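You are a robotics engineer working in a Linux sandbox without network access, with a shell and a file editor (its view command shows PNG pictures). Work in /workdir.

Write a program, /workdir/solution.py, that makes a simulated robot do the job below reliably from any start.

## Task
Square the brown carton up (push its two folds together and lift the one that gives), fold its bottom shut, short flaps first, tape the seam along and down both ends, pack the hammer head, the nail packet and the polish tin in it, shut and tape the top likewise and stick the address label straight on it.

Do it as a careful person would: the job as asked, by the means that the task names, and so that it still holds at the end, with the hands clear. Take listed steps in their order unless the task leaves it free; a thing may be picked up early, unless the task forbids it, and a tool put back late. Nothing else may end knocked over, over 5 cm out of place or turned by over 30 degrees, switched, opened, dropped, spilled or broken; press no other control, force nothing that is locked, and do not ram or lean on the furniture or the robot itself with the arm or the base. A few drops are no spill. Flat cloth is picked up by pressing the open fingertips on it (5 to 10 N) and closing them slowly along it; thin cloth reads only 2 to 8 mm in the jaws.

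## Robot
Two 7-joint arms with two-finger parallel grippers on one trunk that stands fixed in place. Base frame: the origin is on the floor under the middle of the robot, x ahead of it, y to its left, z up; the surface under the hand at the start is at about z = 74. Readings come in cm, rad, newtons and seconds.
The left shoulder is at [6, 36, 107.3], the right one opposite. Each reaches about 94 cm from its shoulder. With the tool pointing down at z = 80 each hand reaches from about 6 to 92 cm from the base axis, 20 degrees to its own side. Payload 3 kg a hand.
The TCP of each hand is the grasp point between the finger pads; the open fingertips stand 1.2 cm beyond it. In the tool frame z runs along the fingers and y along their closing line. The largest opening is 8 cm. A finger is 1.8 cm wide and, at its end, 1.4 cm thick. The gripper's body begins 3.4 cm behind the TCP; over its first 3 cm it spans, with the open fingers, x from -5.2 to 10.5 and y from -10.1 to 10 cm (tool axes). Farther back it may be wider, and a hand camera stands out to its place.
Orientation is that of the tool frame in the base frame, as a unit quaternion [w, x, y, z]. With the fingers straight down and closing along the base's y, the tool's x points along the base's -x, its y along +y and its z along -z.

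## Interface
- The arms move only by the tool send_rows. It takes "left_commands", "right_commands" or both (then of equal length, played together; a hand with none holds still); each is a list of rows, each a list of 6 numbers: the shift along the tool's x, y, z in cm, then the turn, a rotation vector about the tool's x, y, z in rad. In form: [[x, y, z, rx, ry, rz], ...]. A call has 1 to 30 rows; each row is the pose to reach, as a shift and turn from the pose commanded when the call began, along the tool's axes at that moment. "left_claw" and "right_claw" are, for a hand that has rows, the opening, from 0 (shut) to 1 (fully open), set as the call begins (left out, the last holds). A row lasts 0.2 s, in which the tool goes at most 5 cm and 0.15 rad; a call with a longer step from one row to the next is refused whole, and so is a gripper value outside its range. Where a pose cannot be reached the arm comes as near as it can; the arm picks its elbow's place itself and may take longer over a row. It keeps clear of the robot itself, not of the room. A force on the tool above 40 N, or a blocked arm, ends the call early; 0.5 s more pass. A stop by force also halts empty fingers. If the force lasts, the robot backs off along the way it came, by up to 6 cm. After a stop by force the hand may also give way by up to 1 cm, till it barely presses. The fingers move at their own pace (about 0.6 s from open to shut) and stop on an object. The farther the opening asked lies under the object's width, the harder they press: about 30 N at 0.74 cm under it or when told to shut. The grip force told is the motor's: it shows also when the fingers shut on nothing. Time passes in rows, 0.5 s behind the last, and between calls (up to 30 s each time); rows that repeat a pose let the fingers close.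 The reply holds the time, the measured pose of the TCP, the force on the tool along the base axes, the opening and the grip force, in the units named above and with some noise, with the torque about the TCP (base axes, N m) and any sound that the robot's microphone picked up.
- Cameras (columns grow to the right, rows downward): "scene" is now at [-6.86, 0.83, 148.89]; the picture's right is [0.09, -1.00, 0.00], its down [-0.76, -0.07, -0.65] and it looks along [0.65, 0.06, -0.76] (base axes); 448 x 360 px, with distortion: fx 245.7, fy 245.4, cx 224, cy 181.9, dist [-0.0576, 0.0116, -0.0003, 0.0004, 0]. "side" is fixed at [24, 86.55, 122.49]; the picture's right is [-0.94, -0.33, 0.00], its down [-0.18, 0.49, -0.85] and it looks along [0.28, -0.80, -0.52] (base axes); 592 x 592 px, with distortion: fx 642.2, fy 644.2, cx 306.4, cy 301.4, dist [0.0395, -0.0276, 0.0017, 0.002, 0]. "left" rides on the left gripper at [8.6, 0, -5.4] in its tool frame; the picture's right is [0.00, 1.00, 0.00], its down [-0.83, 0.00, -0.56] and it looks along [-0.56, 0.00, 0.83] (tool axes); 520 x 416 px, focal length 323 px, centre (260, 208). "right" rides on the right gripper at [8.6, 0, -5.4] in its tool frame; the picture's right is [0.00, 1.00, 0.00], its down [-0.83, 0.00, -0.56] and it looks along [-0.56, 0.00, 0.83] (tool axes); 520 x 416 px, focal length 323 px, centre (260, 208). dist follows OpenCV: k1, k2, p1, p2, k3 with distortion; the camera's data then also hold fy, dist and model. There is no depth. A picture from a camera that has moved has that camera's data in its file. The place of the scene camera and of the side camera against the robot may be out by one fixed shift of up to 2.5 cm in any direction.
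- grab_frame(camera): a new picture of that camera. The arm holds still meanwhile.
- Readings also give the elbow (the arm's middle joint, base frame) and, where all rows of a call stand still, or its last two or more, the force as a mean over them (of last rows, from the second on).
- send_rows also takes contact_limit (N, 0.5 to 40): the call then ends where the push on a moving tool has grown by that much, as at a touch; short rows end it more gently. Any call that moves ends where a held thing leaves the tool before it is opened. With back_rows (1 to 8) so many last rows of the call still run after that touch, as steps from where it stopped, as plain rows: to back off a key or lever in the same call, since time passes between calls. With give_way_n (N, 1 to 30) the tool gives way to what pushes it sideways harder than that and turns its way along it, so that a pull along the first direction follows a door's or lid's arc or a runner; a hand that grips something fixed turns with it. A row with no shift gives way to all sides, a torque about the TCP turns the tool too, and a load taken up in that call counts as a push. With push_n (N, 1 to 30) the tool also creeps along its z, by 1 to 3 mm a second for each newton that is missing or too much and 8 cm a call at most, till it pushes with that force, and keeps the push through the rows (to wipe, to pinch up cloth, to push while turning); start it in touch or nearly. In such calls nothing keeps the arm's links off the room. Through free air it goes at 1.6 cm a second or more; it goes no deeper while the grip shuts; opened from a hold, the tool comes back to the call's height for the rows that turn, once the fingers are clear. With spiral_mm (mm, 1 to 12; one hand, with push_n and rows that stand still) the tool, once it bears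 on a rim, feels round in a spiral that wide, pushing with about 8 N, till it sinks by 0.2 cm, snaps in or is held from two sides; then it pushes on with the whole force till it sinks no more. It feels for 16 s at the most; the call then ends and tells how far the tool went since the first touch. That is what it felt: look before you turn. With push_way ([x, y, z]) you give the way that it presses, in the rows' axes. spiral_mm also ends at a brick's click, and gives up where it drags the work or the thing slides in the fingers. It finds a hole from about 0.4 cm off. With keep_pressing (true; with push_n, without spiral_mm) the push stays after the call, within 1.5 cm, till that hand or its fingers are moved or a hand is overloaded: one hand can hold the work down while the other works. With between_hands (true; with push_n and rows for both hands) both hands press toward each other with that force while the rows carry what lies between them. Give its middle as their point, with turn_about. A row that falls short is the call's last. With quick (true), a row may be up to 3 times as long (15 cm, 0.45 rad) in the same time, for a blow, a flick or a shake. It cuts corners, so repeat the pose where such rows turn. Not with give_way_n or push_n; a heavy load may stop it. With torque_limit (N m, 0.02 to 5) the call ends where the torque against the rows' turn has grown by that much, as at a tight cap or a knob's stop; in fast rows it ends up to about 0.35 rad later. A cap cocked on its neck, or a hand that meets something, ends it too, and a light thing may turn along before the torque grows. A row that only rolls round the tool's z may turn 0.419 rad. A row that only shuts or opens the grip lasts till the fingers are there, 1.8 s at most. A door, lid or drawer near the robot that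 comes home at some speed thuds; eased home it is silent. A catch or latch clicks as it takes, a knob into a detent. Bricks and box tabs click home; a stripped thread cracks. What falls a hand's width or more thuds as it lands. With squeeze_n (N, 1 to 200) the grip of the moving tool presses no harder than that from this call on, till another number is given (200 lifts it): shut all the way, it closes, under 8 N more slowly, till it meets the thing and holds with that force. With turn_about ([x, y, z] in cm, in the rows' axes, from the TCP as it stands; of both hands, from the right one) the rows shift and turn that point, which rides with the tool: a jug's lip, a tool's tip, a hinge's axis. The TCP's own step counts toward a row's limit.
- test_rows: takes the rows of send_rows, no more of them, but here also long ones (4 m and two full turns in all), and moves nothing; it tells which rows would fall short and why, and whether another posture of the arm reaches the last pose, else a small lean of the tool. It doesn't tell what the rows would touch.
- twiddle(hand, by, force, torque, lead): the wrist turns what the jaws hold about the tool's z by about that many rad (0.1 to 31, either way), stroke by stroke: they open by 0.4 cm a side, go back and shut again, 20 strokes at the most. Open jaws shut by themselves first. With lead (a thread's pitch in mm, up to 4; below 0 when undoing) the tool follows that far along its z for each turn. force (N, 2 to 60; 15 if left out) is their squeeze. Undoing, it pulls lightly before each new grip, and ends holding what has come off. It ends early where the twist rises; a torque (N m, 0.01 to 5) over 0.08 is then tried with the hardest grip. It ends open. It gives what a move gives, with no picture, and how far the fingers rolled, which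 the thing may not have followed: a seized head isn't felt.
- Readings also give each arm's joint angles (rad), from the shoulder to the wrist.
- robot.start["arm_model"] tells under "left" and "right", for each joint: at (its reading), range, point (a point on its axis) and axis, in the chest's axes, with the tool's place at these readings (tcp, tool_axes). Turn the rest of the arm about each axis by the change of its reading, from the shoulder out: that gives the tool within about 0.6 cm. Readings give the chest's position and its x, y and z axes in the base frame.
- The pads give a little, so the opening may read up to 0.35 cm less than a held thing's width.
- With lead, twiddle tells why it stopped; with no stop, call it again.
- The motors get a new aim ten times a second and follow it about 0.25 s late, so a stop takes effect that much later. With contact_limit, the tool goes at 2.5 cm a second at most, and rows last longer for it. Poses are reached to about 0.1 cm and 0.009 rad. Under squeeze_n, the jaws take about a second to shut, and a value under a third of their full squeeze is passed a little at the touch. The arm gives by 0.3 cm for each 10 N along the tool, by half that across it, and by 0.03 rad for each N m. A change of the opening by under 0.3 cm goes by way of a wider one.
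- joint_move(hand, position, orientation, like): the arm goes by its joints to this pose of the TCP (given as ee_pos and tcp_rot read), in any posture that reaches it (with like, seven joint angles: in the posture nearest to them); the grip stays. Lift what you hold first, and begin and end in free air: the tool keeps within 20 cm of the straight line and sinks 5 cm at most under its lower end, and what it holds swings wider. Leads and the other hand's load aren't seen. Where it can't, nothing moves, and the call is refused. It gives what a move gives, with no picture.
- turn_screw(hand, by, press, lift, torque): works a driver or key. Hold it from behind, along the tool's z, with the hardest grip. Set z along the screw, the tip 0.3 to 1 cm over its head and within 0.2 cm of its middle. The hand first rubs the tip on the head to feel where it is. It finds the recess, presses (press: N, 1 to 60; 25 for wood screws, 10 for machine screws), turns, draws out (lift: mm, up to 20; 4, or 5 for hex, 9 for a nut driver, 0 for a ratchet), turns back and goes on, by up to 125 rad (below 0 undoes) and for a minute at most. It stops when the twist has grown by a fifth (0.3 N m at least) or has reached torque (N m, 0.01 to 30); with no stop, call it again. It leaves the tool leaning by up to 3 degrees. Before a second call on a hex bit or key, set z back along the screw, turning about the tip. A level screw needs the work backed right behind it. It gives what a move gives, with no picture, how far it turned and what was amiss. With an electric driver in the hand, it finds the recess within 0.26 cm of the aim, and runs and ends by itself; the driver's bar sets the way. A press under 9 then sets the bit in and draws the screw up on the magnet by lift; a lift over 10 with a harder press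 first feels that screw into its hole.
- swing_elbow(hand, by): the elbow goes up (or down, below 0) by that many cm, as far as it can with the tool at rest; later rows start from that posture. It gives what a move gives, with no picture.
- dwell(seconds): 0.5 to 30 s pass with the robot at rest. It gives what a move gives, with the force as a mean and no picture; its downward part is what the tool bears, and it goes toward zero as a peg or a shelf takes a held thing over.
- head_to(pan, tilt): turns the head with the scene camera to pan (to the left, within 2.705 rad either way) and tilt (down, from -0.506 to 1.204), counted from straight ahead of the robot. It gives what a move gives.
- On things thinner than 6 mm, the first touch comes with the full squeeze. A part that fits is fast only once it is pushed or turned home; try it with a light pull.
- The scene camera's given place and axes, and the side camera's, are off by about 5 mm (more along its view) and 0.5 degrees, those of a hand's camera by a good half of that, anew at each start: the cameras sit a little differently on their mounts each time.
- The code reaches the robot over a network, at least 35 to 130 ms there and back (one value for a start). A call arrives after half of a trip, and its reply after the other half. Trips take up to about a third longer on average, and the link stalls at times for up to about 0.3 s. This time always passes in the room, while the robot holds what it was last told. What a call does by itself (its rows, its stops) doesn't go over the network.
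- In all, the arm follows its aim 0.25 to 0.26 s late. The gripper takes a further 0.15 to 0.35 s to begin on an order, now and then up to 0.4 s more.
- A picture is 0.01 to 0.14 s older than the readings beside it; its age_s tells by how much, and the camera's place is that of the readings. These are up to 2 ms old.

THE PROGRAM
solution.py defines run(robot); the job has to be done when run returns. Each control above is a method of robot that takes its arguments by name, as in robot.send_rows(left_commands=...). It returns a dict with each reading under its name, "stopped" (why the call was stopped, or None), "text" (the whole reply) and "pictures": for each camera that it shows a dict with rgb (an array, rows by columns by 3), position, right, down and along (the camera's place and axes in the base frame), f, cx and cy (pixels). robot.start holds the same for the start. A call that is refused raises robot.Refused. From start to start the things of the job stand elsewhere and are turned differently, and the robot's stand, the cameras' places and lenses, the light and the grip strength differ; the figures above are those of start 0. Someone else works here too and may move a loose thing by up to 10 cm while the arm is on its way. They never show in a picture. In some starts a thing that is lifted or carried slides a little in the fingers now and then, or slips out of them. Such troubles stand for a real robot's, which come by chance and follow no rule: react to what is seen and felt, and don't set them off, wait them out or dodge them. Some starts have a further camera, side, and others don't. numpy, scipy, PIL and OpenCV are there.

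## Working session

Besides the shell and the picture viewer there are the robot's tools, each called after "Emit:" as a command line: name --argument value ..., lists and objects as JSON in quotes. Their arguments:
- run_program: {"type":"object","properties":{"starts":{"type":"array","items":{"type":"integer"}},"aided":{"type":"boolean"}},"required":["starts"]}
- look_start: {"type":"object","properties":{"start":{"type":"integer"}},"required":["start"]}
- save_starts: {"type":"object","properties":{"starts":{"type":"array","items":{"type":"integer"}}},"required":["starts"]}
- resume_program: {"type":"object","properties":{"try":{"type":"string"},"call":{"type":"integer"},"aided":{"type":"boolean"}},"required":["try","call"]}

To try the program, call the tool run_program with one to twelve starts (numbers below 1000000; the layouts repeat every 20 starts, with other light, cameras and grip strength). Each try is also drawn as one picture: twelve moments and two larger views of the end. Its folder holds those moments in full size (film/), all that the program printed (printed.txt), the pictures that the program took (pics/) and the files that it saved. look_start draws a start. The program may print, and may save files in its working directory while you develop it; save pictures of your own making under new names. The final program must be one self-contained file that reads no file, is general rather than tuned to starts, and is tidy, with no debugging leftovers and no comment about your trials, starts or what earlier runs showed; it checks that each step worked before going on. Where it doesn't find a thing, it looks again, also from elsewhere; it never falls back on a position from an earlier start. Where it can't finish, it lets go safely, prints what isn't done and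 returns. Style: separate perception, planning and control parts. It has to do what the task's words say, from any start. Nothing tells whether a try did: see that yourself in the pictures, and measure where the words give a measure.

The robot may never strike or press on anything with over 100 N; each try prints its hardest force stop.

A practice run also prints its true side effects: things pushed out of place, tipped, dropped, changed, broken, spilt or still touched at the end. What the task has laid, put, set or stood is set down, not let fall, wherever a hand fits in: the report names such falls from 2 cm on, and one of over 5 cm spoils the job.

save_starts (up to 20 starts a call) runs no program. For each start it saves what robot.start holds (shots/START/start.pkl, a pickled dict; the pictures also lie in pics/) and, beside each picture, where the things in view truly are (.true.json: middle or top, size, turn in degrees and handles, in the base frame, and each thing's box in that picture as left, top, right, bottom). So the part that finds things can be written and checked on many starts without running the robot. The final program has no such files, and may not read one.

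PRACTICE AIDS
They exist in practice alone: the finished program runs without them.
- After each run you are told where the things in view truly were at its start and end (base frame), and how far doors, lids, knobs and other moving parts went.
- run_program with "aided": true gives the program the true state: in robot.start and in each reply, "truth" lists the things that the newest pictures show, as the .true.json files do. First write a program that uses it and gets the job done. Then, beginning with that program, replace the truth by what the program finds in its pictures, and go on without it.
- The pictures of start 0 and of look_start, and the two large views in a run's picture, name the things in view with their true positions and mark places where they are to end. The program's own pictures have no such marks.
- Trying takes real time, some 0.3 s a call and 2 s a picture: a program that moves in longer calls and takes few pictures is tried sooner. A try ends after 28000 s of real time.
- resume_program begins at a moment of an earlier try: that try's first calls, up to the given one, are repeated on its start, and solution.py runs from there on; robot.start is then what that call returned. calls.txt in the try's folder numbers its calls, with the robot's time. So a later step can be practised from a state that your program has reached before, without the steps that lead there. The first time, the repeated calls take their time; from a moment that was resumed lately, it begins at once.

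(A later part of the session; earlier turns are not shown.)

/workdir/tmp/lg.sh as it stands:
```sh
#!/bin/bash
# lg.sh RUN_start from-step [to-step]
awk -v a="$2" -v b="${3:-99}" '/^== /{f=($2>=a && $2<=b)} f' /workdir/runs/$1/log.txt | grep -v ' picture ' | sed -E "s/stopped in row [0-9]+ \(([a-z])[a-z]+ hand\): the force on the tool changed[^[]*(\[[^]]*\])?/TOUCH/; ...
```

```bash
cd /workdir && cat dev/e27.py; echo ------; cat dev/e20.py; echo -----; tmp/lg.sh 049_start0 6 | sed -n 18,80p
```

```text
def run(robot):
    b = Bot(robot); C = A(51.9, 7.5, 0); Z = 83.75; T = [-1, 0, 0]; xf = C[0] + 10.35; xn = C[0] - 10.35
    b.go('right', (b.cmd['right'][0] + [3, 0, 0.5], None), (b.cmd['right'][0] + [5, -4, 5], None), ([56, -19, 100], DOWN))
    Rg = rz(np.radians(10)); p = A(57.6, -16.6, 76.9) + Rg @ [-3.8, -1.7, 0]; R = Rg @ DOWN
    b.go('right', (p + [0, 0, 8], R), (p, R), v=2, hold=2, claw=0.6); b.grip('right', 0, 4); ft(b, 'right', 'shut')
    G = lambda x, z, th, y=C[1]: gun_tool([x, y, z], th, T, -3.8)
    def where():
        p, R = b.cmd['right']; return p + R @ [-17.95, -3.35, 0]
    b.go('right', (p + [0, 0, 20], R), G(xf + 4, Z + 2, 20, -12), G(xf + 4, Z, 20), G(xf + 2, Z - 5.8, 20), hold=3); ft(b, 'right', 'free')
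    roll(b, 'right', [G(xf + 2, Z - 5.8, 20)], [-1, 0, 0], 4.5, hold=10); ft(b, 'right', 'press'); print(where(), b.extra())
    x = where()[0]
    for z, th in ((Z - 3, 15), (Z - 0.5, 5)):
        roll(b, 'right', [G(where()[0], z, th)], [-1, 0, 0], 4.5, v=0.4, w=0.04, hold=2); ft(b, 'right', z); print(where())
    b.go('right', *[G(xf + 1.0 * np.cos(r), Z + 1.15 * np.sin(r), -5) for r in np.radians([0, 30, 60, 90])], v=0.4, w=0.05, hold=2); ft(b, 'right', 'corner')
    for x in (10, 7.5, 5):
        roll(b, 'right', [G(C[0] + x, where()[2], -5)], [0, 0, -1], 8, v=0.5, hold=3); ft(b, 'right', x); print(where())
    RS = lean([0, -1, 0], 45, False); P = A(C[0], C[1] + 5.3, Z)
    b.go('left', (b.cmd['left'][0] + [-1, 0, 3], None), (b.cmd['left'][0] + [-3, 8, 5], None), tip(P + [-3, 4, 4], RS), tip(P + [0, 0, 2], RS, (0.9, 0, 1.2)), tip(P + [0, 0, 0.2], RS, (0.9, 0, 1.2)), v=2)
    press(b, 'left', 15); b.show('side')
    for x, th in ((-3, -20), (-10, -30)):
        roll(b, 'right', [G(C[0] + x, where()[2], th)], [0, 0, -1], 8, v=0.6, w=0.04, hold=2); ft(b, 'right', x); print(where())
    b.go('right', *[G(xn - np.sin(r), Z - 0.1 + 1.1 * np.cos(r), th) for r, th in zip(np.radians([0, 30, 60, 90]), (-40, -52, -64, -75))], G(xn - 1, Z - 0.7, -75), v=0.4, w=0.05, hold=2); ft(b, 'right', 'corner')
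    for z in (Z - 0.7, Z - 3, Z - 5.8):
        roll(b, 'right', [G(where()[0], z, -75)], [1, 0, 0], 4.5, v=0.4, hold=3); ft(b, 'right', z); print(where())
    x = where()[0]
    for th in (-55, -45, -41, -38, -35):
        a = np.radians(th + 90); d = max(1.2, -1.05 * np.cos(a) + 2.55 * np.sin(a))
        b.go('right', G(x + 1.2 - d, Z - 5.8, th), v=0.5, w=0.05, hold=2); ft(b, 'right', th)
        if 'snap' in b.last['text']: break
    b.go('right', G(x - 3, Z - 5.8, th), G(x - 3, Z + 3, -35), G(48, Z + 3, -35, -12), (p + [0, 0, 18], R), (p + [0, 0, 2], R), hold=2); ft(b, 'right', 'above')
    b.go('right', (p + [0, 0, -1], R), v=0.3, contact_limit=4); ft(b, 'right', 'down'); b.grip('right', 0.6, 3); b.go('right', (p + [0, 0, 22], R))
    b.go('left', (b.cmd['left'][0] + [0, 2, 4], None), ([44, 30, 102], DOWN))
    state(b, name='a2'); b.pic('scene', 'a3')
------
def run(robot):
    b = Bot(robot); C = A(52.0, 7.9, 0); Z = 90.35
    T = [-1, 0, 0]; xf = C[0] + 10.35; xn = C[0] - 10.35
    G = lambda x, z, th: gun_tool([x, C[1], z], th, T)
    b.cmd['right'] = G(C[0] - 9.5, Z + 1, -40)
    for a, th in ((0, -45), (30, -55), (60, -68), (90, -80)):
        r = np.radians(a); b.go('right', G(xn + 0.2 - 0.95 * np.sin(r), Z - 0.1 + 0.95 * np.cos(r), th), v=0.4, w=0.05, hold=2); ft(b, 'right', 'c%d' % a)
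    for z in (88.5, 86.5, 84.5):
        b.go('right', G(xn - 0.75, z, -80), v=0.5, hold=2); ft(b, 'right', z); b.show()
    for th in (-55, -45, -41, -38, -35):
        a = np.radians(th + 90); d = max(1.2, -1.05 * np.cos(a) + 2.55 * np.sin(a))
        b.go('right', G(xn - d + 0.4, 84.5, th), v=0.5, w=0.05, hold=2); ft(b, 'right', th)
        if 'snap' in b.last['text']: break
    b.go('right', G(xn - d - 5, 84.5, th), v=0.5, w=0.05, hold=2); ft(b, 'right', 'off')
    b.go('right', gun_tool([xn - 7, -10, 86], th, T), v=2, hold=2); ft(b, 'right', 'off')
    b.go('left', (b.cmd['left'][0] + [0, 2, 4], None), ([50, 35, 112], DOWN))
    state(b, name='a2'); b.pic('scene', 'a3')
    b.go('left', ([35, 8, 95], DOWN)); b.pic('left', 'a4')
    b.go('left', ([35, 25, 110], DOWN), ([55, 25, 110], rz(-np.pi / 2) @ DOWN), ([69, 8, 100], rz(-np.pi * 0.9) @ DOWN)); b.pic('left', 'a5')
-----
 found tape gun (60.1,-11.2,-96.1) [([57.4, -16.6], 10.0, 0)]
95 s6 L[-6.9 -0.1 17.6] F[-3.6 -0.7 16.6] T0.21 w6.35 R[ 6.9 -21.5 25.5] F[0.4 -0.5 0.8] T0.04 w7.99 
96 s6 L[-6.9 -0.1 17.6] F[-3.3 -1.4 17.6] T0.21 w6.35 R[ 5.5 -20.2 19.7] F[0.1 -0.5 -0.3] T0.05 w7.99 LIM[0.9 0.4 -0.5 2. 0.2 0.8 2. ] 
 found tape gun (57.4,-16.7,11.2) [([57.4, -16.6], 10.0, 0)]
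98 s6 L[-6.9 -0.1 17.6] F[-2.7 -0.4 17.7] T0.21 w6.34 R[ 0.4 -32. 19.8] F[-0.4 0. 0.6] T0.02 w7.99 
 found tape gun (57.5,-16.7,10.4) [([57.4, -16.6], 10.0, 0)]
100 s6 L[-6.9 -0.1 17.6] F[-0.3 1.6 18.1] T0.23 w6.34 R[ 0.5 -31.9 7.3] F[0.2 1. -0.4] T0.04 w4.76 
101 s6 c L[-6.9 -0.1 17.6] F[-1.1 0. 17.2] T0.15 w6.34 R[ 0.6 -31.8 2.7] F[-0.3 0.3 0.1] T0.04 w4.76 
102 s6 L[-6.9 -0.1 17.6] F[-0.5 -0.6 17.6] T0.20 w6.34 R[ 0.6 -31.9 2.7] F[0.1 0.6 0.3] T0.19 w2.21 
103 s6 L[-6.9 -0.1 17.6] F[-1.3 0.3 16.2] T0.17 w6.34 R[ 0.6 -31.9 29. ] F[-0.7 0.3 -4.7] T0.25 w2.21 
104 s6 L[-6.9 -0.1 17.6] F[-1.6 1.6 18.1] T0.19 w6.36 R[16.9 -0.1 29.5] F[-0.3 -0.5 -2.7] T0.05 w2.21 
105 s6 c L[-6.9 -0.1 17.6] F[-1.7 0.2 18.8] T0.17 w6.36 R[15.5 -0. 29.6] F[1.4 0.1 -4. ] T0.16 w2.21 TOUCH
106 s6 L[-6.9 -0.1 17.6] F[-2.5 -0.8 18.2] T0.20 w6.36 R[14.9 -0.1 29.7] F[5. 1. -3.7] T0.75 w2.22 ['rip']
107 s6 L[-6.9 -0.1 17.6] F[-1.7 0.3 17.9] T0.18 w6.36 R[14.9 0. 30.9] F[5. 0.3 -4.7] T0.77 w2.22 ['rip']
108 s6 L[-6.9 -0.1 17.6] F[-1.7 0.3 17.4] T0.22 w6.36 R[14.9 -0. 32.2] F[4. -0. -3.8] T0.71 w2.24 
109 s6 L[-6.9 -0.1 17.6] F[-1.9 0.3 17.6] T0.18 w6.36 R[14.8 -0. 32.3] F[5.8 0.5 -4.1] T0.81 w2.24 
110 s6 L[-6.9 -0.1 17.6] F[-1.1 0.2 17.5] T0.19 w6.36 R[12.2 0. 33.9] F[3.5 -0.3 -2.9] T0.61 w2.25 ['rip']
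111 s6 L[-6.9 -0.1 17.6] F[-2. -0.1 18.9] T0.21 w6.36 R[11.9 -0. 33.8] F[5.8 0.7 -4. ] T0.87 w2.24 
112 s6 L[-6.9 -0.1 17.6] F[-1.4 0.5 17.5] T0.15 w6.36 R[11.9 0.1 36.2] F[-0.7 0.1 -4.6] T0.10 w2.19 
113 s6 L[-6.9 -0.1 17.6] F[-1.7 0.1 17.1] T0.18 w6.36 R[11.3 -0. 35.9] F[0.4 -0.9 -4.1] T0.12 w2.19 
114 s6 p L[-6.9 -0.1 17.6] F[-1.2 -0.2 16.9] T0.19 w6.36 R[11.4 -0. 35.8] F[1. 0.2 2.2] T0.12 w2.19 ['rip']
115 s6 p L[-6.9 -0.1 17.6] F[-1.7 0.4 17.1] T0.17 w6.36 R[9.3 -0. 35.8] F[1.1 -0.1 2.3] T0.09 w2.19 ['rip']
 near: hands 1.2 fixed 20.1
116 s6 p L[-6.9 -0.1 17.6] F[-1.2 -0.2 16.4] T0.17 w6.37 R[6.8 -0. 35.8] F[0.3 0.6 3.6] T0.15 w2.19 ['rip']
 near: hands 1.0 fixed 9.8
117 s6 L[0. 6.2 17.8] F[-1.2 -0.2 0.4] T0.03 w6.41 R[6.8 -0. 35.8] F[0.8 0.2 2.5] T0.20 w2.19 
118 s6 p L[0.1 6.1 17.7] F[-1.7 -0.3 14.7] T0.19 w6.43 R[6.8 -0. 35.8] F[0. 0.5 3.4] T0.17 w2.19 
119 s6 p L[0.1 6.1 17.7] F[-0.8 1.1 15.5] T0.22 w6.40 R[-6. -0. 35.6] F[1.3 -0.4 3.5] T0.25 w2.19 ['rip, rip, rip, rip, rip']
120 s6 p L[0.1 6.1 17.7] F[-0.4 -0.9 15.2] T0.22 w6.40 R[-20.3 -0.1 31.9] F[-0. -0.8 2.3] T0.54 w2.19 ['rip, rip, rip']
121 s6 p L[0.1 6.1 17.7] F[-0.6 0.1 14.9] T0.20 w6.40 R[-20.2 -0.1 31.9] F[-1.2 -0.9 3. ] T0.47 w2.19 
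122 s6 L[0.1 6.1 17.7] F[-1.3 0.5 15.7] T0.23 w6.39 R[-27.8 -0.1 25. ] F[-0.1 -0.8 -3.4] T0.29 w2.19 ['rip']
123 s6 L[0.1 6.1 17.7] F[-1.1 -0.2 14.4] T0.19 w6.39 R[-27.9 -0.1 25.1] F[-0.2 0.4 -3.7] T0.28 w2.19 
124 s6 c L[0.1 6.1 17.7] F[-0.9 -0.4 15.3] T0.24 w6.39 R[-27.3 -0.1 25. ] F[-0.7 0.4 -4.3] T0.40 w2.19 TOUCH
125 s6 L[0.1 6.1 17.7] F[-1.8 0.3 14.9] T0.25 w6.39 R[-27.1 0. 24.8] F[-5. -0.8 -4. ] T0.73 w2.19 
126 s6 L[0.1 6.1 17.7] F[-0.1 0.3 15.5] T0.20 w6.39 R[-27.1 0. 25.5] F[-4.6 -0.2 -4.6] T0.74 w2.24 
127 s6 L[0.1 6.1 17.7] F[-0.5 0.1 15.1] T0.26 w6.39 R[-27.1 0. 23.6] F[-3.2 -0.4 -4.4] T0.62 w2.24 
128 s6 L[0.1 6.1 17.7] F[0.4 -0.1 14.1] T0.23 w6.39 R[-27. 0. 23.7] F[-5.5 0.7 -3.1] T0.80 w2.24 
129 s6 L[0.1 6.1 17.7] F[-0.4 -0.7 14.8] T0.23 w6.39 R[-27.1 0.1 22. ] F[-5.4 0.5 -4.4] T0.66 w2.24 
130 s6 L[0.1 6.1 17.7] F[-0.1 0.2 14.8] T0.23 w6.39 R[-24.4 0. 24.8] F[-3.3 -0.2 -3.8] T0.58 w2.24 
131 s6 L[0.1 6.1 17.7] F[-0.5 0.1 14.8] T0.20 w6.39 R[-21.9 0.1 26.8] F[-0.8 -0.3 -4.3] T0.43 w2.24 
132 s6 L[0.1 6.1 17.7] F[0.2 0.4 15.3] T0.21 w6.39 R[-20.9 0.1 27.5] F[-4.3 -0.4 -3.8] T0.71 w2.24 ['snap']
133 s6 L[0.1 6.1 17.7] F[-0.3 -0.9 14.7] T0.25 w6.41 R[1.1 -4. 38.1] F[0.1 -0.4 -3.8] T0.15 w2.19 
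134 s6 L[0.1 6.1 17.7] F[-0.8 -0.6 15. ] T0.26 w6.41 R[ 0.5 -31.9 5.1] F[-0. -0.1 -4.1] T0.27 w2.19 
135 s6 c L[0.1 6.1 17.7] F[0.6 1.4 14.7] T0.22 w6.41 R[ 0.7 -31.9 2.9] F[-0.6 -0.1 -3.5] T0.13 w2.19 TOUCH
136 s6 L[0.1 6.1 17.7] F[0. 0. 14.9] T0.23 w6.41 R[ 0.6 -31.9 2.9] F[0.5 -0. -0.3] T0.03 w3.37 
137 s6 L[0.1 6.1 17.7] F[-0.7 0.4 15.1] T0.23 w6.41 R[ 0.6 -31.9 17. ] F[0.4 0.2 0.5] T0.04 w3.37 
138 s6 L[0. 8.1 21.1] F[-0.4 -0.5 0.2] T0.03 w6.40 
139 s6 L[-6. 15.5 32.7] F[0.4 0.5 -0.7] T0.04 w8.00 R[ 8.4 -15.6 32.6] F[-0.3 -0.8 0.4] T0.01 w7.98 
 carton (53.4,12.3,4.9) [110. 90. 91.] true (53.0,12.5,3.6) bbf=90 btf=1 bw=92 fbf=90 ftf=1 lbf=96 ltf=0 lw=88 rbf=97 rtf=0 rw=88
142 s6 R[17.3 -10.7 28. ] F[0.3 0.6 -0.6] T0.04 w7.98 
144 s6 R[-16.3 -9.4 30. ] F[-0.1 0.3 -0.3] T0.03 w7.98 
 NOTE tape 1.0 [np.float64(4.5), np.float64(0.5)]
 TROUBLE the tape does not run along the seam and down both ends ['shut_and_tape', 'check']
```

```bash
cd /workdir && ls runs | tail -30; cat runs/036_start0/printed.txt | cut -c1-220 | tail -45; echo; cat runs/029_start0/printed.txt | cut -c1-220 | tail -40
```

```text
029_start0
030_start0
031_start0
032_start0
033_start0
034_start0
035_start0
036_start0
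037_start0
038_start0
039_start0
040_start10
040_start15
040_start8
041_start0
042_start0
043_start0
044_start0
045_start0
045_start5
046_start0
046_start3
046_start5
047_start0
047_start5
048_start0
048_start3
048_start5
049_start0
049_start3
shut p [ 53.8 -18.9  77. ] F [ 1.2 -1.1 -0.5] T [0.06, -0.19, -0.13] w2.20 g30
free p [73.5  7.4 93.5] F [ 0.3  0.  -4.4] T [-0.02, -0.04, 0.01] w2.20 g30
press p [72.7  7.4 93.5] F [ 2.8  0.  -4.2] T [-0.01, -0.55, 0.06] w2.20 g30
[63.5  7.4 77.8] []
   note: ['heard: rip']
80.75 p [71.5  7.5 97.1] F [ 2.9  0.7 -4.6] T [0.02, -0.45, 0.07] w2.20 g30
[63.5  7.4 80.8]
83.25 p [ 68.5   7.5 100.7] F [ 1.8  0.5 -4.6] T [-0.02, -0.27, 0.01] w2.20 g30
[63.5  7.6 83.3]
   note: ['heard: snap, rip']
corner p [ 64.2   7.5 103. ] F [ 1.5 -0.4 -0.8] T [-0.07, -0.19, 0.05] w2.20 g30
   note: ['heard: rip']
10 p [ 63.9   7.5 103. ] F [ 3.7 -0.2  3.8] T [-0.06, -0.53, 0.05] w2.20 g29
[62.3  7.5 84.7]
   note: ['heard: rip']
7.5 p [ 61.1   7.6 103.1] F [0.6 0.3 4.4] T [-0.11, 0.23, 0.0] w2.20 g30
[58.9  7.6 84.9]
   note: ['heard: rip']
5 p [ 58.6   7.5 103.2] F [ 0.5 -0.6  4. ] T [-0.03, 0.08, -0.01] w2.20 g30
[57.   7.5 84.9]
side t=546.0 L [52.  13.3 84.9] F[-2.8 -0.1 13. ] w6.35 | R [ 58.6   7.5 103.2] F[0.4 0.1 4.2] w2.20
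   note: ['heard: rip, rip, rip']
-3 p [ 46.1   7.5 102.9] F [1.2 0.3 5.8] T [-0.03, -0.38, -0.01] w2.20 g30
[49.2  7.5 84.8]
   note: ['heard: rip, rip']
-10 p [ 35.8   7.4 102.1] F [1.2 0.6 2.3] T [-0.01, -0.37, -0.03] w2.20 g30
[41.8  7.4 84.8]
   note: ['heard: rip']
corner p [23.7  7.5 90.9] F [-3.8  0.3 -4. ] T [0.0, 0.55, 0.06] w2.20 g30
83.05 p [23.8  7.5 90.9] F [-4.  -0.4 -3. ] T [0.01, 0.55, 0.05] w2.20 g30
[40.1  7.6 82.7]
   note: ['heard: rip']
80.75 p [23.6  7.5 88.6] F [-4.8 -0.9 -4.5] T [0.02, 0.63, 0.07] w2.20 g30
[40.2  7.4 80.7]
   note: ['heard: rip, snap, rip']
77.95 p [23.6  7.5 85.6] F [-4.9  0.4 -4.7] T [-0.01, 0.58, 0.03] w2.20 g30
[40.2  7.4 78. ]
-55 p [27.3  7.5 91. ] F [-1.4  0.1 -4.2] T [-0.04, 0.43, 0.0] w2.19 g30
-45 p [29.7  7.5 93.1] F [-1.4 -0.3 -4.2] T [-0.02, 0.44, 0.0] w2.19 g30
   note: ['heard: snap']
-41 p [30.8  7.5 93.8] F [-1.9 -0.5 -4.6] T [-0.03, 0.48, 0.06] w2.19 g30
above p [ 54.2 -18.8  79.2] F [ 0.4  0.5 -3. ] T [-0.11, 0.27, 0.02] w2.20 g30
   note: ['stopped in row 9 (right hand): the force on the tool changed by as much as was asked; the commanded pose now l']
down p [ 54.3 -18.9  77. ] F [-0.7  0.7 -3.2] T [-0.14, 0.3, 0.03] w2.20 g30
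[a2] Bt=90 Bw=92 Fb=90 Ft=90 Lt=90 Rb=90 Rt=90 lw=88 rw=88 | carton [52.3, 0.4, 78.7] y-180.0 t90

c0 p [ 31.3   7.8 106.6] F [-1.2  0.5  3.5] T [-0.12, -0.4, -0.02] w2.19 g30
c30 p [ 28.3   7.9 104.4] F [-1.6 -0.4 -3.2] T [-0.06, 0.32, -0.02] w2.19 g30
c60 p [ 25.4   7.9 100.8] F [ 0.6 -0.7 -4.6] T [0.0, 0.24, -0.02] w2.19 g30
c90 p [23.4  7.9 96.8] F [-2.6  0.4 -1. ] T [-0.04, -0.13, -0.04] w2.19 g30
   note: ['heard: rip']
88.5 p [23.3  7.9 95. ] F [-5.6 -0.5 -3.9] T [0.02, 0.52, -0.04] w2.19 g30
 t=250.5 L [52.1 13.6 91.8] F[ 1.   0.6 15.7] w4.77 | R [23.3  7.9 95. ] F[-5.6 -0.5 -3.9] w2.19
   note: ['heard: rip']
86.5 p [23.3  7.9 93. ] F [-4.3 -0.1 -4. ] T [0.01, 0.55, 0.01] w2.19 g30
 t=252.3 L [52.1 13.6 91.8] F[ 1.9 -0.2 15.2] w4.77 | R [23.3  7.9 93. ] F[-4.3 -0.1 -4. ] w2.19
84.5 p [23.4  7.9 91. ] F [-5.   0.7 -3.5] T [0.04, 0.53, 0.0] w2.19 g30
 t=254.2 L [52.1 13.6 91.8] F[ 1.7 -0.2 15.7] w4.77 | R [23.4  7.9 91. ] F[-5.   0.7 -3.5] w2.19
-55 p [27.8  8.  97.8] F [-0.3  0.3 -4.1] T [0.01, 0.26, -0.04] w2.22 g30
-45 p [30.3  7.9 99.8] F [-0.2 -0.3 -3.2] T [0.02, 0.37, -0.03] w2.22 g31
   note: ['heard: snap']
-41 p [ 31.4   7.9 100.5] F [-0.5 -0.3 -4. ] T [0.02, 0.32, 0.01] w2.22 g30
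off p [ 26.    7.9 100.6] F [ 0.3  0.1 -3.9] T [0.03, 0.21, -0.03] w2.22 g30
   note: ['right hand out of reach, approached as far as the arm can: row 9 (row 9: joint 2 at its end (1 is at the shoul']
   off by right 1.86 0.007 [ 25.3  -8.1 101.8] [ 25.3 -10.  101.9] [-0.6 -0.1 -3.4] ['right hand out of reach, approached as far as the arm can: row 9 (row 9: joint 2 at its end (1 is at the shoulder); short by 1.9 cm an
off p [ 25.3  -8.1 101.8] F [-0.6 -0.1 -3.4] T [-0.01, 0.25, -0.01] w2.22 g30
[a2] Bb=90 Bt=1 Bw=93 Lb=96 Lt=0 Rt=0 lw=87
   off by left 0.72 0.014 [69.   8.  99.3] [ 69.   8. 100.] [ 0.6 -0.4  0.1] []
```

```bash
cd /workdir && W=200 tmp/lg.sh 049_start3 5 | sed -n 5,90p; cat tmp/pk.py; ls runs/049_start3 runs/049_start3/film
```

```text
76 s5 L[-0. 7.1 21.2] F[0. 0.5 0.5] T0.04 w0.30 
77 s5 L[-11.2 2.6 21.3] F[1. 0.9 -0.1] T0.03 w0.30 
78 s5 L[-11.2 2.6 21.3] F[0.2 0. -0.1] T0.04 w3.22 
79 s5 L[-7. 14.7 32.8] F[-0.3 -0.4 -0.9] T0.02 w8.01 R[ 9.7 -14.9 32.3] F[-1. -0.2 -0.5] T0.03 w8.01 
 carton (51.8,6.2,-7.0) [ 2. -1. 108.] true (51.8,6.2,-7.6) bbf=-0 btf=1 bw=93 fbf=0 ftf=1 lbf=96 ltf=0 lw=87 rbf=95 rtf=0 rw=87
== 6 shut and tape the bottom site (52.0,6.0,-5.0)
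82 s6 L[2. 12.2 24.8] F[-0.8 -0.7 0.1] T0.03 w0.97 R[ 7.4 -12.3 24.5] F[0.5 -0.9 0.3] T0.02 w1.03 
83 s6 L[2. 11. 21.7] F[0.1 -0.4 0.1] T0.02 w0.97 R[ 7.4 -11. 21.4] F[-0.3 0.1 -0.6] T0.04 w1.03 
84 s6 c L[2.1 3.3 19.2] F[1.7 1.1 6.2] T0.10 w1.04 R[7.6 -3.7 19.2] F[1.2 -1.1 7.1] T0.11 w1.02 
85 s6 L[2. 3.3 18.2] F[0.3 -3.9 6.4] T0.11 w0.97 R[7.5 -3.4 18.2] F[1.4 4.6 7.2] T0.07 w0.98 
86 s6 dwel L[2. 3.3 18.2] F[-1.6 -4.1 6.5] T0.09 w0.97 R[7.4 -3.5 18.1] F[0.9 2.6 6.7] T0.07 w0.99 
87 s6 L[2. 10.2 24.9] F[0.6 0.8 -0.1] T0.02 w0.97 R[7.5 -3.7 18. ] F[1. 1.2 5. ] T0.02 w0.99 
88 s6 L[-7. 5.5 25.4] F[0.2 -1. -0.6] T0.05 w6.41 R[7.5 -3.6 18. ] F[-1.1 0.5 5.4] T0.07 w0.99 
 near: hands 1.8 fixed 13.9
89 s6 L[-6.9 -0. 18.2] F[-0.4 -1.6 5.4] T0.19 w6.41 R[7.4 -3.6 18. ] F[1.1 1.2 5.3] T0.06 w1.05 
 near: hands 1.8 fixed 13.9
90 s6 p L[-6.9 -0.1 17.6] F[-4.9 -0.3 18.4] T0.29 w6.35 
 near: hands 2.0 fixed 16.8
91 s6 L[-6.9 -0.1 17.6] F[-3.5 -0.4 17.8] T0.27 w6.35 R[10.5 -11.7 25.8] F[0.8 0.1 0.4] T0.03 w1.03 
92 s6 L[-6.9 -0.1 17.6] F[-3.8 -1.1 17.7] T0.27 w6.35 R[ 6.3 -34.4 19.8] F[0.7 0.6 0.2] T0.04 w8.02 
 found tape gun (57.4,-26.6,10.2) [([57.4, -26.6], 10.0, 0)]
94 s6 L[-6.9 -0.1 17.6] F[-4.1 -0.8 17.4] T0.33 w6.36 R[ 6.4 -34.6 7.4] F[0.5 0.9 -0.7] T0.04 w4.79 
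95 s6 c L[-6.9 -0.1 17.6] F[-3.3 0.1 18.3] T0.23 w6.36 R[ 6.3 -34.5 2.8] F[-0.3 0.1 0.4] T0.04 w4.79 
96 s6 L[-6.9 -0.1 17.6] F[-2.9 -0.5 16.6] T0.26 w6.36 R[ 6.3 -34.5 2.9] F[1.5 -1.1 3. ] T0.22 w2.20 
97 s6 L[-6.9 -0.1 17.6] F[-4.4 -0.9 18.9] T0.29 w6.36 R[ 6.3 -34.5 29. ] F[-0.1 -0.3 -3.7] T0.26 w2.20 
98 s6 L[-6.8 -0.1 17.6] F[-1.4 -0.4 17.1] T0.25 w6.37 R[17. 0.2 29.7] F[0.2 -0.2 -4.1] T0.10 w2.20 
99 s6 c L[-6.8 -0.1 17.6] F[-1.4 0.4 17.3] T0.25 w6.37 R[15.7 0.1 29.5] F[1.3 -0.4 -3.9] T0.12 w2.20 TOUCH
100 s6 L[-6.9 -0.1 17.6] F[-1.4 0.2 17.6] T0.27 w6.37 R[15.3 -0. 29.7] F[5.9 0.8 -3.8] T0.90 w2.21 ['rip']
101 s6 L[-6.9 -0.1 17.6] F[-1.3 0.2 17.7] T0.31 w6.37 R[15.3 -0.1 30.8] F[3.5 0. -3.2] T0.76 w2.21 ['rip']
102 s6 L[-6.9 -0.1 17.6] F[-2.2 0.1 17.1] T0.26 w6.37 R[15.1 -0.1 30.9] F[6.5 0.1 -3.9] T0.92 w2.22 
103 s6 L[-6.9 -0.1 17.6] F[-2.3 0.1 17.9] T0.27 w6.37 R[15.2 -0.1 30.9] F[4.1 0.5 -4.2] T0.71 w2.22 
104 s6 L[-6.9 -0.1 17.6] F[-2.5 -0.3 17.8] T0.28 w6.37 R[15.1 -0.1 30.9] F[5.7 0.3 -4.4] T0.87 w2.22 
105 s6 L[-6.9 -0.1 17.6] F[-2.4 -0.1 18.2] T0.29 w6.37 R[15. -0. 32.2] F[5.5 0.7 -3.5] T0.92 w2.23 
106 s6 L[-6.9 -0.1 17.6] F[-2.1 0.9 17.1] T0.27 w6.39 R[12.6 -0.1 33.9] F[4.6 0.8 -3.8] T0.83 w2.25 ['rip']
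107 s6 L[-6.9 -0.1 17.6] F[-2.1 -0.1 18.1] T0.27 w6.39 R[12.1 0. 36.2] F[-0.3 -0. -4.1] T0.08 w2.19 
108 s6 L[-6.9 -0.1 17.6] F[-1.7 0.4 17.2] T0.27 w6.39 R[11.6 0.1 35.9] F[0.4 -0.5 -2.4] T0.13 w2.19 
109 s6 p L[-6.9 -0.1 17.6] F[-2.3 0.7 17.8] T0.27 w6.39 R[11.7 0. 35.9] F[0.2 0.3 2.9] T0.17 w2.19 ['rip']
110 s6 p L[-6.9 -0.1 17.6] F[-1.1 -0.3 17.1] T0.28 w6.39 R[9.4 -0. 35.9] F[1. 0.5 4.4] T0.12 w2.19 ['rip']
 near: hands 1.2 fixed 21.8
111 s6 p L[-6.9 -0.1 17.6] F[-1.1 0.2 16.9] T0.28 w6.39 R[6.8 0. 35.9] F[0.7 -0. 3. ] T0.14 w2.19 ['rip']
 near: hands 1.1 fixed 9.2
112 s6 L[0.1 6.2 17.9] F[0.6 -0.4 0.2] T0.05 w6.43 R[6.8 0.1 35.9] F[-0.4 0.2 3.8] T0.25 w2.19 
113 s6 p L[0.1 6.2 17.7] F[-2.9 0.6 14.6] T0.17 w6.42 R[6.8 0.1 35.9] F[0.3 -0.1 3.1] T0.19 w2.19 
114 s6 p L[0.1 6.2 17.7] F[-3.1 0.4 15.4] T0.15 w6.41 R[-6. 0. 35.7] F[1.6 -0.2 3.7] T0.25 w2.19 ['rip, rip, rip, rip, rip']
115 s6 p L[0.1 6.2 17.7] F[-3. 0.2 14.4] T0.19 w6.41 R[-20. 0. 32.] F[0.4 -0.2 2. ] T0.50 w2.19 ['rip, rip']
116 s6 p L[0.1 6.2 17.7] F[-2.5 0.6 14.8] T0.15 w6.41 R[-19.9 0. 32.1] F[-0.9 0.3 3.6] T0.44 w2.19 
117 s6 L[0.1 6.2 17.7] F[-2.9 0.3 15.7] T0.19 w6.41 R[-27.6 -0. 25.2] F[-0.2 0.3 -4.1] T0.27 w2.19 
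118 s6 L[0.1 6.2 17.7] F[-2.2 0. 15.2] T0.16 w6.43 R[-27.6 -0. 25.2] F[-0.7 -0.2 -3.7] T0.30 w2.19 
119 s6 c L[0.1 6.2 17.7] F[-0.9 -0. 14.9] T0.16 w6.43 R[-27.1 -0.1 25. ] F[-0.8 1. -5.1] T0.38 w2.19 TOUCH
120 s6 L[0.2 6.2 17.7] F[-0.1 -0.3 13.9] T0.21 w6.43 R[-27.1 0. 25. ] F[-4.8 0.9 -4. ] T0.84 w2.19 
121 s6 L[0.2 6.2 17.7] F[0.5 0.1 14.3] T0.17 w6.43 R[-27. 0.1 25.7] F[-5.7 0. -3.6] T0.81 w2.19 
122 s6 L[0.2 6.2 17.7] F[-0.3 0.2 14.8] T0.16 w6.43 R[-27.1 0. 23.7] F[-4. -0.8 -4.1] T0.70 w2.19 
123 s6 L[0.2 6.2 17.7] F[1.1 0. 14.9] T0.21 w6.43 R[-27. -0. 23.7] F[-5.9 -0. -3.7] T0.80 w2.19 
124 s6 L[0.2 6.2 17.7] F[0.2 -0.4 14.5] T0.20 w6.43 R[-27. 0.1 22. ] F[-5.2 0.4 -3.7] T0.75 w2.19 
125 s6 L[0.2 6.2 17.7] F[0.2 -0.8 14.2] T0.15 w6.43 R[-24.4 0.1 24.9] F[-3.4 -1. -3.5] T0.56 w2.22 
126 s6 L[0.2 6.2 17.7] F[-0.4 -0.2 14.9] T0.18 w6.43 R[-21.8 0.1 27. ] F[-3.8 0.3 -4.2] T0.79 w2.22 ['snap']
127 s6 L[0.2 6.2 17.7] F[-1.1 1. 15.4] T0.18 w6.43 R[1. -3.6 38.2] F[0.5 -0.1 -4.6] T0.19 w2.17 
128 s6 L[0.2 6.2 17.7] F[-2.2 -0.5 15.3] T0.16 w6.43 R[ 6.6 -34.5 5.2] F[-0.1 0.9 -4. ] T0.29 w2.17 
129 s6 c L[0.2 6.2 17.7] F[-1.2 0.7 15.1] T0.17 w6.43 R[ 6.4 -34.4 3.1] F[-0.9 0.1 -3.7] T0.16 w2.17 TOUCH
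130 s6 L[0.2 6.2 17.7] F[-1. 0.9 14.2] T0.20 w6.43 R[ 6.4 -34.5 3.1] F[-0.9 0.2 0.2] T0.05 w3.42 
131 s6 L[0.2 6.2 17.7] F[-0.8 -0.1 14.5] T0.18 w6.43 R[ 6.4 -34.4 17.1] F[0.7 0.2 -0.2] T0.03 w3.42 
132 s6 L[0.1 8.4 21.1] F[-0.1 0.6 0.2] T0.04 w6.42 
133 s6 L[-7.3 14.4 32.7] F[-0.5 0.3 0.1] T0.02 w7.98 R[10.6 -14.9 32.5] F[-0.1 0.6 0.2] T0.05 w7.99 
 carton (52.0,5.5,-0.8) [108. 92. 92.] true (51.8,5.7,-1.6) bbf=90 btf=1 bw=92 fbf=90 ftf=1 lbf=96 ltf=0 lw=88 rbf=95 rtf=0 rw=88
136 s6 R[16.9 -11. 28. ] F[0.9 -0.3 -0.4] T0.03 w7.99 
138 s6 R[-16.2 -9.6 29.9] F[1.3 1.7 0.1] T0.06 w7.99 
 NOTE tape 0.8461538461538461 [np.float64(4.5), np.float64(0.25)]
 TROUBLE the tape does not run along the seam and down both ends ['shut_and_tape', 'check']
import pickle,glob,cv2,numpy as np,sys,json,os
def load(f):
    d=json.load(open(f[:-4]+'.json')); d={k:np.array(v) if isinstance(v,list) else v for k,v in d.items()}; d['rgb']=cv2.imread(f)[...,::-1].copy(); d['name']=f; d['cam']=f[:-4].split('_')[-1]; return d
def pics(run):
    """hand-camera pictures of a run in order; with stage/truth when the harness saved them"""
    r=glob.glob('/workdir/runs/%s*'%run)[0]
    P=[load(f) for f in sorted(glob.glob(r+'/pics/*.png'),key=lambda f:(int(f.split('/')[-1].split('_')[0]),f)) if 'left' in f or 'right' in f]
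    if os.path.exists(r+'/shots.pkl'):
        M=pickle.load(open(r+'/shots.pkl','rb'))
        for p,m in zip(P[::-1],M[::-1]): p.update(m)
    return P
def mont(ims,cols,sc=1,names=None,out='/workdir/tmp/m.png'):
    h=max(i.shape[0] for i in ims); w=max(i.shape[1] for i in ims); T=[]
    for k,i in enumerate(ims):
        t=np.zeros((h,w,3),np.uint8); t[:i.shape[0],:i.shape[1]]=i[...,::-1] if i.ndim==3 else i[...,None]
        t=cv2.resize(t,None,fx=sc,fy=sc,interpolation=cv2.INTER_CUBIC if sc>1 else cv2.INTER_AREA)
        if names: cv2.putText(t,names[k],(3,14),0,0.45,(0,255,255),1)
        T.append(t)
    while len(T)%cols: T.append(T[0]*0)
    cv2.imwrite(out,np.vstack([np.hstack(T[i:i+cols]) for i in range(0,len(T),cols)]))
def show(P,cols,sc): mont([p['rgb'] for p in P],cols,sc,['%s %s %s'%(p['name'].split('/')[-3][:3],p.get('call',p['name'].split('/')[-1][:-4]),p.get('stage','')) for p in P])
runs/049_start3:
calls.txt
film
film.png
log.txt
pics
printed.txt
shots.pkl
solution.py
states.pkl

runs/049_start3/film:
00_0s.png
01_36s.png
02_55s.png
03_76s.png
04_98s.png
05_141s.png
06_160s.png
07_192s.png
08_250s.png
09_299s.png
10_356s.png
11_416s.png
```

```bash
cd /workdir && cat src/c_perception.py
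```

```text
# ======================================================================================================
# Perception
# ======================================================================================================

@dataclass(frozen=True)
class View:
    """A hand camera's picture with the camera's place; the columns of axes are its right, down and along."""
    hand: str
    rgb: np.ndarray
    position: np.ndarray
    axes: np.ndarray
    focal: float
    centre: np.ndarray
    tint: np.ndarray = None     # log of red/green, green/blue and brightness, each against the table's
    valid: np.ndarray = None    # pixels that the fingers do not hide

    @staticmethod
    def of(hand, picture):
        axes = np.column_stack([picture[name] for name in ('right', 'down', 'along')])
        return View(hand, picture['rgb'], vec(*picture['position']), Rotation.from_matrix(axes).as_matrix(),
                    picture['f'], vec(picture['cx'], picture['cy']) - 0.5)

    def remounted(self, mount):
        """The view with its camera shifted (cm) and turned (degrees) in its own axes."""
        return replace(self, position=self.position + self.axes @ mount[:3], axes=self.axes @ rot(mount[3:], 1.0))

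    def project(self, points):
        local = (points - self.position) @ self.axes
        return self.centre + self.focal * local[..., :2] / np.maximum(local[..., 2:], 1.0)

    def rays(self, pixels):
        return unit(np.column_stack([(pixels - self.centre) / self.focal, np.ones(len(pixels))]) @ self.axes.T)

    def sample(self, image, points):
        """Values of an image where points (rows by columns by 3) are seen; zero outside the picture."""
        pixels = self.project(points).astype(np.float32)
        return cv2.remap(image.astype(np.float32), pixels[..., 0], pixels[..., 1], cv2.INTER_LINEAR)


def finger_free(shape):
    """Mask of the pixels that the open fingers leave free."""
    rows, columns = np.indices(shape[:2]) / vec(*shape[:2])[:, None, None]
    return ((rows < 0.66) | (np.abs(columns - 0.5) < 0.19)).astype(np.float32)


def calibrate_mounts(views, table):
    """Shift and turn of each hand's camera on its mount, such that features seen twice line up."""
    sift = cv2.SIFT_create(nfeatures=1500, contrastThreshold=0.012)
    features = [sift.detectAndCompute(cv2.cvtColor(view.rgb, cv2.COLOR_RGB2GRAY), finger_free(view.rgb.shape).astype(np.uint8))
                for view in views]
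    pairs = []
    for (i, (points_i, marks_i)), (j, (points_j, marks_j)) in itertools.combinations(enumerate(features), 2):
        if min(len(points_i), len(points_j)) < 2:
            continue
        matches = [m for m, second in cv2.BFMatcher().knnMatch(marks_i, marks_j, k=2) if m.distance < 0.8 * second.distance]
        if matches:
            pairs.append((i, j, np.array([points_i[m.queryIdx].pt for m in matches]) - 0.25,
                          np.array([points_j[m.trainIdx].pt for m in matches]) - 0.25))

    def misses(mounts):
        """For each match, by how much its two rays miss each other and at what height."""
        moved = [view.remounted(mounts[:6] if view.hand == 'left' else mounts[6:]) for view in views]
        gaps, heights = [], []
        for i, j, pixels_i, pixels_j in pairs:
            first, second, offset = moved[i].rays(pixels_i), moved[j].rays(pixels_j), moved[j].position - moved[i].position
            normal = np.cross(first, second)
            size = np.linalg.norm(normal, axis=1) + 1e-9
            gaps.append(normal @ offset / size)
            heights.append(moved[i].position[2] + first[:, 2] * np.sum(np.cross(offset, second) * normal, axis=1) / size ** 2)
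        return np.concatenate(gaps), np.concatenate(heights) - table

    mounts = np.zeros(12)
    if pairs:
        gaps, heights = misses(mounts)
        good = (np.abs(gaps) < 1.5) & (heights > -2.5) & (heights < 30)
        for scale in (0.3, 0.1, 0.05):
            mounts = optimize.least_squares(lambda m: np.r_[misses(m)[0][good], 0.15 * m], mounts, loss='cauchy', f_scale=scale).x
    return {'left': mounts[:6], 'right': mounts[6:]}


def log_colours(rgb):
    red, green, blue = np.log(cv2.GaussianBlur(rgb.astype(np.float32), (0, 0), 1.0) + 6).transpose(2, 0, 1)
    return np.dstack([red - green, green - blue, (red + green + blue) / 3])


def table_colour(views, table):
    """Log colour of the bare table: of the brown that one camera's views show there, the part that is less yellow than card."""
    ahead = np.dstack([*np.meshgrid(np.arange(45.0, 65), np.arange(-50.0, 60)), np.full((110, 20), table)])
    colours = np.vstack([view.sample(log_colours(view.rgb), ahead)[view.sample(finger_free(view.rgb.shape), ahead) > 0.99]
                         for view in views])
    brown = colours[np.abs(colours[:, 0] - np.median(colours[:, 0])) < 0.07]
    return np.median(brown[np.abs(brown[:, 1] - np.percentile(brown[:, 1], 20)) < 0.04], axis=0)


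class Cameras:
    """Knows how the hand cameras sit on their mounts and how the table looks to each."""

    def __init__(self, views, table):
        self.mounts = calibrate_mounts(views, table)
        self.table_colour = {hand: table_colour([view for view in views if view.hand == hand], table) for hand in SIDE}

    def develop(self, view):
        return replace(view.remounted(self.mounts[view.hand]), valid=finger_free(view.rgb.shape),
                       tint=log_colours(view.rgb) - self.table_colour[view.hand])


def ramp(values, against, certain):
    """Evidence that goes from -1 at one value to 1 at the other."""
    return np.clip(2 * (values - against) / (certain - against) - 1, -1, 1)


def evidence(view, colour):
    """How much each pixel speaks for a colour, from -1 to 1."""
    redness, yellowness, lightness = view.tint.transpose(2, 0, 1)
    warmth = redness + yellowness
    grey = ramp(warmth, -0.06, -0.25)
    if colour == 'blue':
        values = np.minimum(grey, cv2.dilate(ramp(warmth, -0.56, -0.72), np.ones((61, 61))))
    elif colour == 'white':
        values = cv2.morphologyEx(np.minimum(grey, ramp(lightness, 0.0, 0.5)), cv2.MORPH_CLOSE, np.ones((9, 9)))
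    else:
        values = {'grey': grey, 'wood': -grey, 'red': ramp(redness, 0.1, 0.3), 'card': ramp(yellowness, 0.015, 0.08),
                  'tape': ramp(yellowness, 0.3, 0.5)}[colour]
    return cv2.GaussianBlur(values.astype(np.float32), (0, 0), 1.2)


def fill_parts(shape, outlines):
    """Mask of the convex hulls of some sets of pixels."""
    mask = np.zeros(shape, np.uint8)
    for pixels in outlines:
        cv2.fillConvexPoly(mask, cv2.convexHull(np.rint(16 * np.clip(pixels, -2000, 2500)).astype(np.int32)), 1, shift=4)
    return mask


def silhouette(view, parts):
    return fill_parts(view.rgb.shape[:2], [view.project(part) for part in parts])


CELL = 0.5
PLAN = np.dstack(np.meshgrid(np.arange(10, 115, CELL), np.arange(-70, 85, CELL)))


def within(frame, reach):
    """The plan's cells near a frame."""
    return np.linalg.norm(PLAN - frame.origin[:2], axis=2) < reach


def on_table(table):
    """The plan's cells inside the table's outline."""
    return fill_parts(PLAN.shape[:2], [(table[:, 0] - PLAN[0, 0]) / CELL]) > 0


class Search:
    """Looks for a shape of one colour in some views, disregarding what other, known parts cover."""

    def __init__(self, views, colour, known=()):
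        self.views = views
        self.weights = [view.valid * (1 - cv2.dilate(silhouette(view, known), np.ones((5, 5)))) for view in views]
        self.maps = [evidence(view, colour) * weight for view, weight in zip(views, self.weights)]

    def at(self, points):
        """The evidence at points (rows by columns by 3); zero where no view shows them."""
        total = sum(view.sample(values, points) for view, values in zip(self.views, self.maps))
        return total / (0.3 + sum(view.sample(weight, points) for view, weight in zip(self.views, self.weights)))

    def plan(self, height):
        return self.at(np.dstack([PLAN, np.full(PLAN.shape[:2], height)])).astype(np.float32)

    def spot(self, parts, height, yaws, allowed):
        """The (x, y, yaw) among the allowed cells at which the parts' footprint stands out best at a height."""
        plan = self.plan(height)
        reach = int(np.linalg.norm(np.vstack(parts)[:, :2], axis=1).max() / CELL) + 5
        best, found = -np.inf, None
        for yaw in yaws:
            inside = fill_parts((2 * reach + 1,) * 2, [(part @ rot(EZ, yaw).T)[:, :2] / CELL + reach for part in parts]).astype(np.float32)
            around = cv2.dilate(inside, np.ones((9, 9))) - inside
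            response = np.where(allowed, cv2.filter2D(plan, -1, inside / inside.sum() - around / around.sum()), -9)
            if response.max() > best:
                best, found = response.max(), vec(*PLAN[np.unravel_index(response.argmax(), response.shape)], yaw)
        return found

    def score(self, parts):
        return sum(np.vdot(silhouette(view, parts), values) for view, values in zip(self.views, self.maps))

    def fit(self, model, guess, steps):
        """The parameters, from a guess on, at which a model's silhouette covers the most evidence."""
        for share in (1.0, 0.4, 0.15):
            simplex = guess + np.vstack([np.zeros(len(guess)), share * np.diag(steps)])
            guess = optimize.minimize(lambda p: -self.score(model(p)), guess, method='Nelder-Mead',
                                      options={'initial_simplex': simplex, 'xatol': 0.02, 'fatol': np.inf, 'maxfev': 50 * len(guess)}).x
        return guess

    def contrast(self, parts):
        """Mean evidence inside the silhouette less that around it: near 2 for a perfect match."""
        sums = np.zeros((2, 2))
        for view, values, weight in zip(self.views, self.maps, self.weights):
            inside = silhouette(view, parts)
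            for k, mask in enumerate((inside, cv2.dilate(inside, np.ones((21, 21))) - inside)):
                sums[k] += np.vdot(mask, values), np.vdot(mask, weight)
        inside, around = sums[:, 0] / (sums[:, 1] + 100)
        return inside - around


GOOD_CONTRAST = 0.95


def level_frame(parameters, level):
    return Frame(vec(*parameters[:2], level), wrap(parameters[2]))


def find_thing(thing, views, level, known, allowed):
    """The frame of a thing that stands on a level among the allowed cells, or None."""
    search = Search(views, thing.colour, known)
    if thing is LEAFLET:
        guess = search.spot(thing.parts, level, range(-30, 31, 10), allowed)
    else:
        guess = search.spot(thing.parts, level + thing.size[2], np.arange(0, thing.period, 8), allowed)

    def model(parameters):
        return level_frame(parameters, level).place(thing.parts)

    found = search.fit(model, guess, (1, 1, 5))
    return level_frame(found, level) if search.contrast(model(found)) > GOOD_CONTRAST else None


def find_table(views, level):
    """Outline (x, y) of the part of the table that the views show."""
    wood = cv2.morphologyEx((Search(views, 'wood').plan(level) > 0.4).astype(np.uint8), cv2.MORPH_OPEN, np.ones((7, 7)))
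    _, patches, stats, _ = cv2.connectedComponentsWithStats(wood)
    return cv2.convexHull(PLAN[patches == 1 + stats[1:, cv2.CC_STAT_AREA].argmax()].astype(np.float32))


def find_feeder(views, level, known, allowed):
    """The feeder's frame, with x along its label and away from the label's free end, or None."""
    body = find_thing(FEEDER, views, level, known, allowed)
    label = body and find_thing(LABEL, views, level + FEEDER_TOP, (), within(body, 6))
    if not label:
        return None
    yaw = label.yaw if label.to_local(body.origin)[0] > 0 else wrap(label.yaw + 180)
    return Frame(label.origin, yaw).moved((-LABEL_ON_FEEDER, 0, -FEEDER_TOP))


def find_flat(views, level, known, allowed, last=None):
    """The flat carton's frame, or None. Its last frame, or else the slots between its upper flaps, tell its ends apart."""
    frame = find_thing(FLAT, views, level, known, allowed)
    if frame is None:
        return None

    def slot_darkness(candidate):
        strips = candidate.to_base(box(np.r_[-10.5:-5.4:0.5, 5.5:10.6:0.5], np.arange(1.5, 4.6, 0.15), (1.0,)).reshape(22, -1, 3))
        seen = [view.sample(view.tint[..., 2], strips).mean(axis=0) for view in views if view.sample(view.valid, strips).min() > 0.99]
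        return np.mean([np.median(profile) - profile.min() for profile in seen]) if seen else 0.0

    frame = frame.nearest_turn(last, 180) if last else max((frame, Frame(frame.origin, wrap(frame.yaw + 180))), key=slot_darkness)
    search = Search(views, FLAT.colour, known)
    return level_frame(search.fit(lambda p: level_frame(p, level).place(FLAT.parts), vec(*frame.origin[:2], frame.yaw), (0.4, 0.4, 2)), level)


def find_carton(views, guess, known):
    """The opened carton, near a guess and of its stance, or None."""
    search = Search(views, 'card', known)

    def carton(parameters):
        bends = tuple(parameters[3:]) or guess.bends
        return replace(guess, frame=level_frame(parameters, guess.frame.origin[2]), bends=bends)

    place = search.fit(lambda p: carton(p).bulk, vec(*guess.frame.origin[:2], guess.frame.yaw), (3, 3, 8))
    found = carton(search.fit(lambda p: carton(p).bulk, np.r_[place, guess.bends], (0.7, 0.7, 3) + (15,) * len(guess.bends)))
    return found if search.contrast(found.bulk) > GOOD_CONTRAST else None


def measure_tape(views, carton):
    """The share of the seam that tape covers, and how far it runs down the far and the near end."""
    frame, top = carton.frame, carton.stance.top
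    across = (-1.2, -0.6, 0.6, 1.2)
    seam = Search(views, 'tape').at(frame.to_base(box(np.arange(-9.5, 9.6, 0.5), across, (top,)).reshape(-1, 4, 3)))
    legs = []
    for side in (1, -1):
        facing = [view for view in views if side * frame.to_local(view.position)[0] > END + 3]
        wall = frame.to_base(box((side * END,), across, top - np.arange(0.5, 4.6, 0.25)).reshape(4, -1, 3))
        legs.append(0.25 * (1 + np.sum(Search(facing, 'tape').at(wall).mean(axis=0) > 0)) if facing else 0.0)
    return np.mean(seam.mean(axis=1) > 0), legs
```

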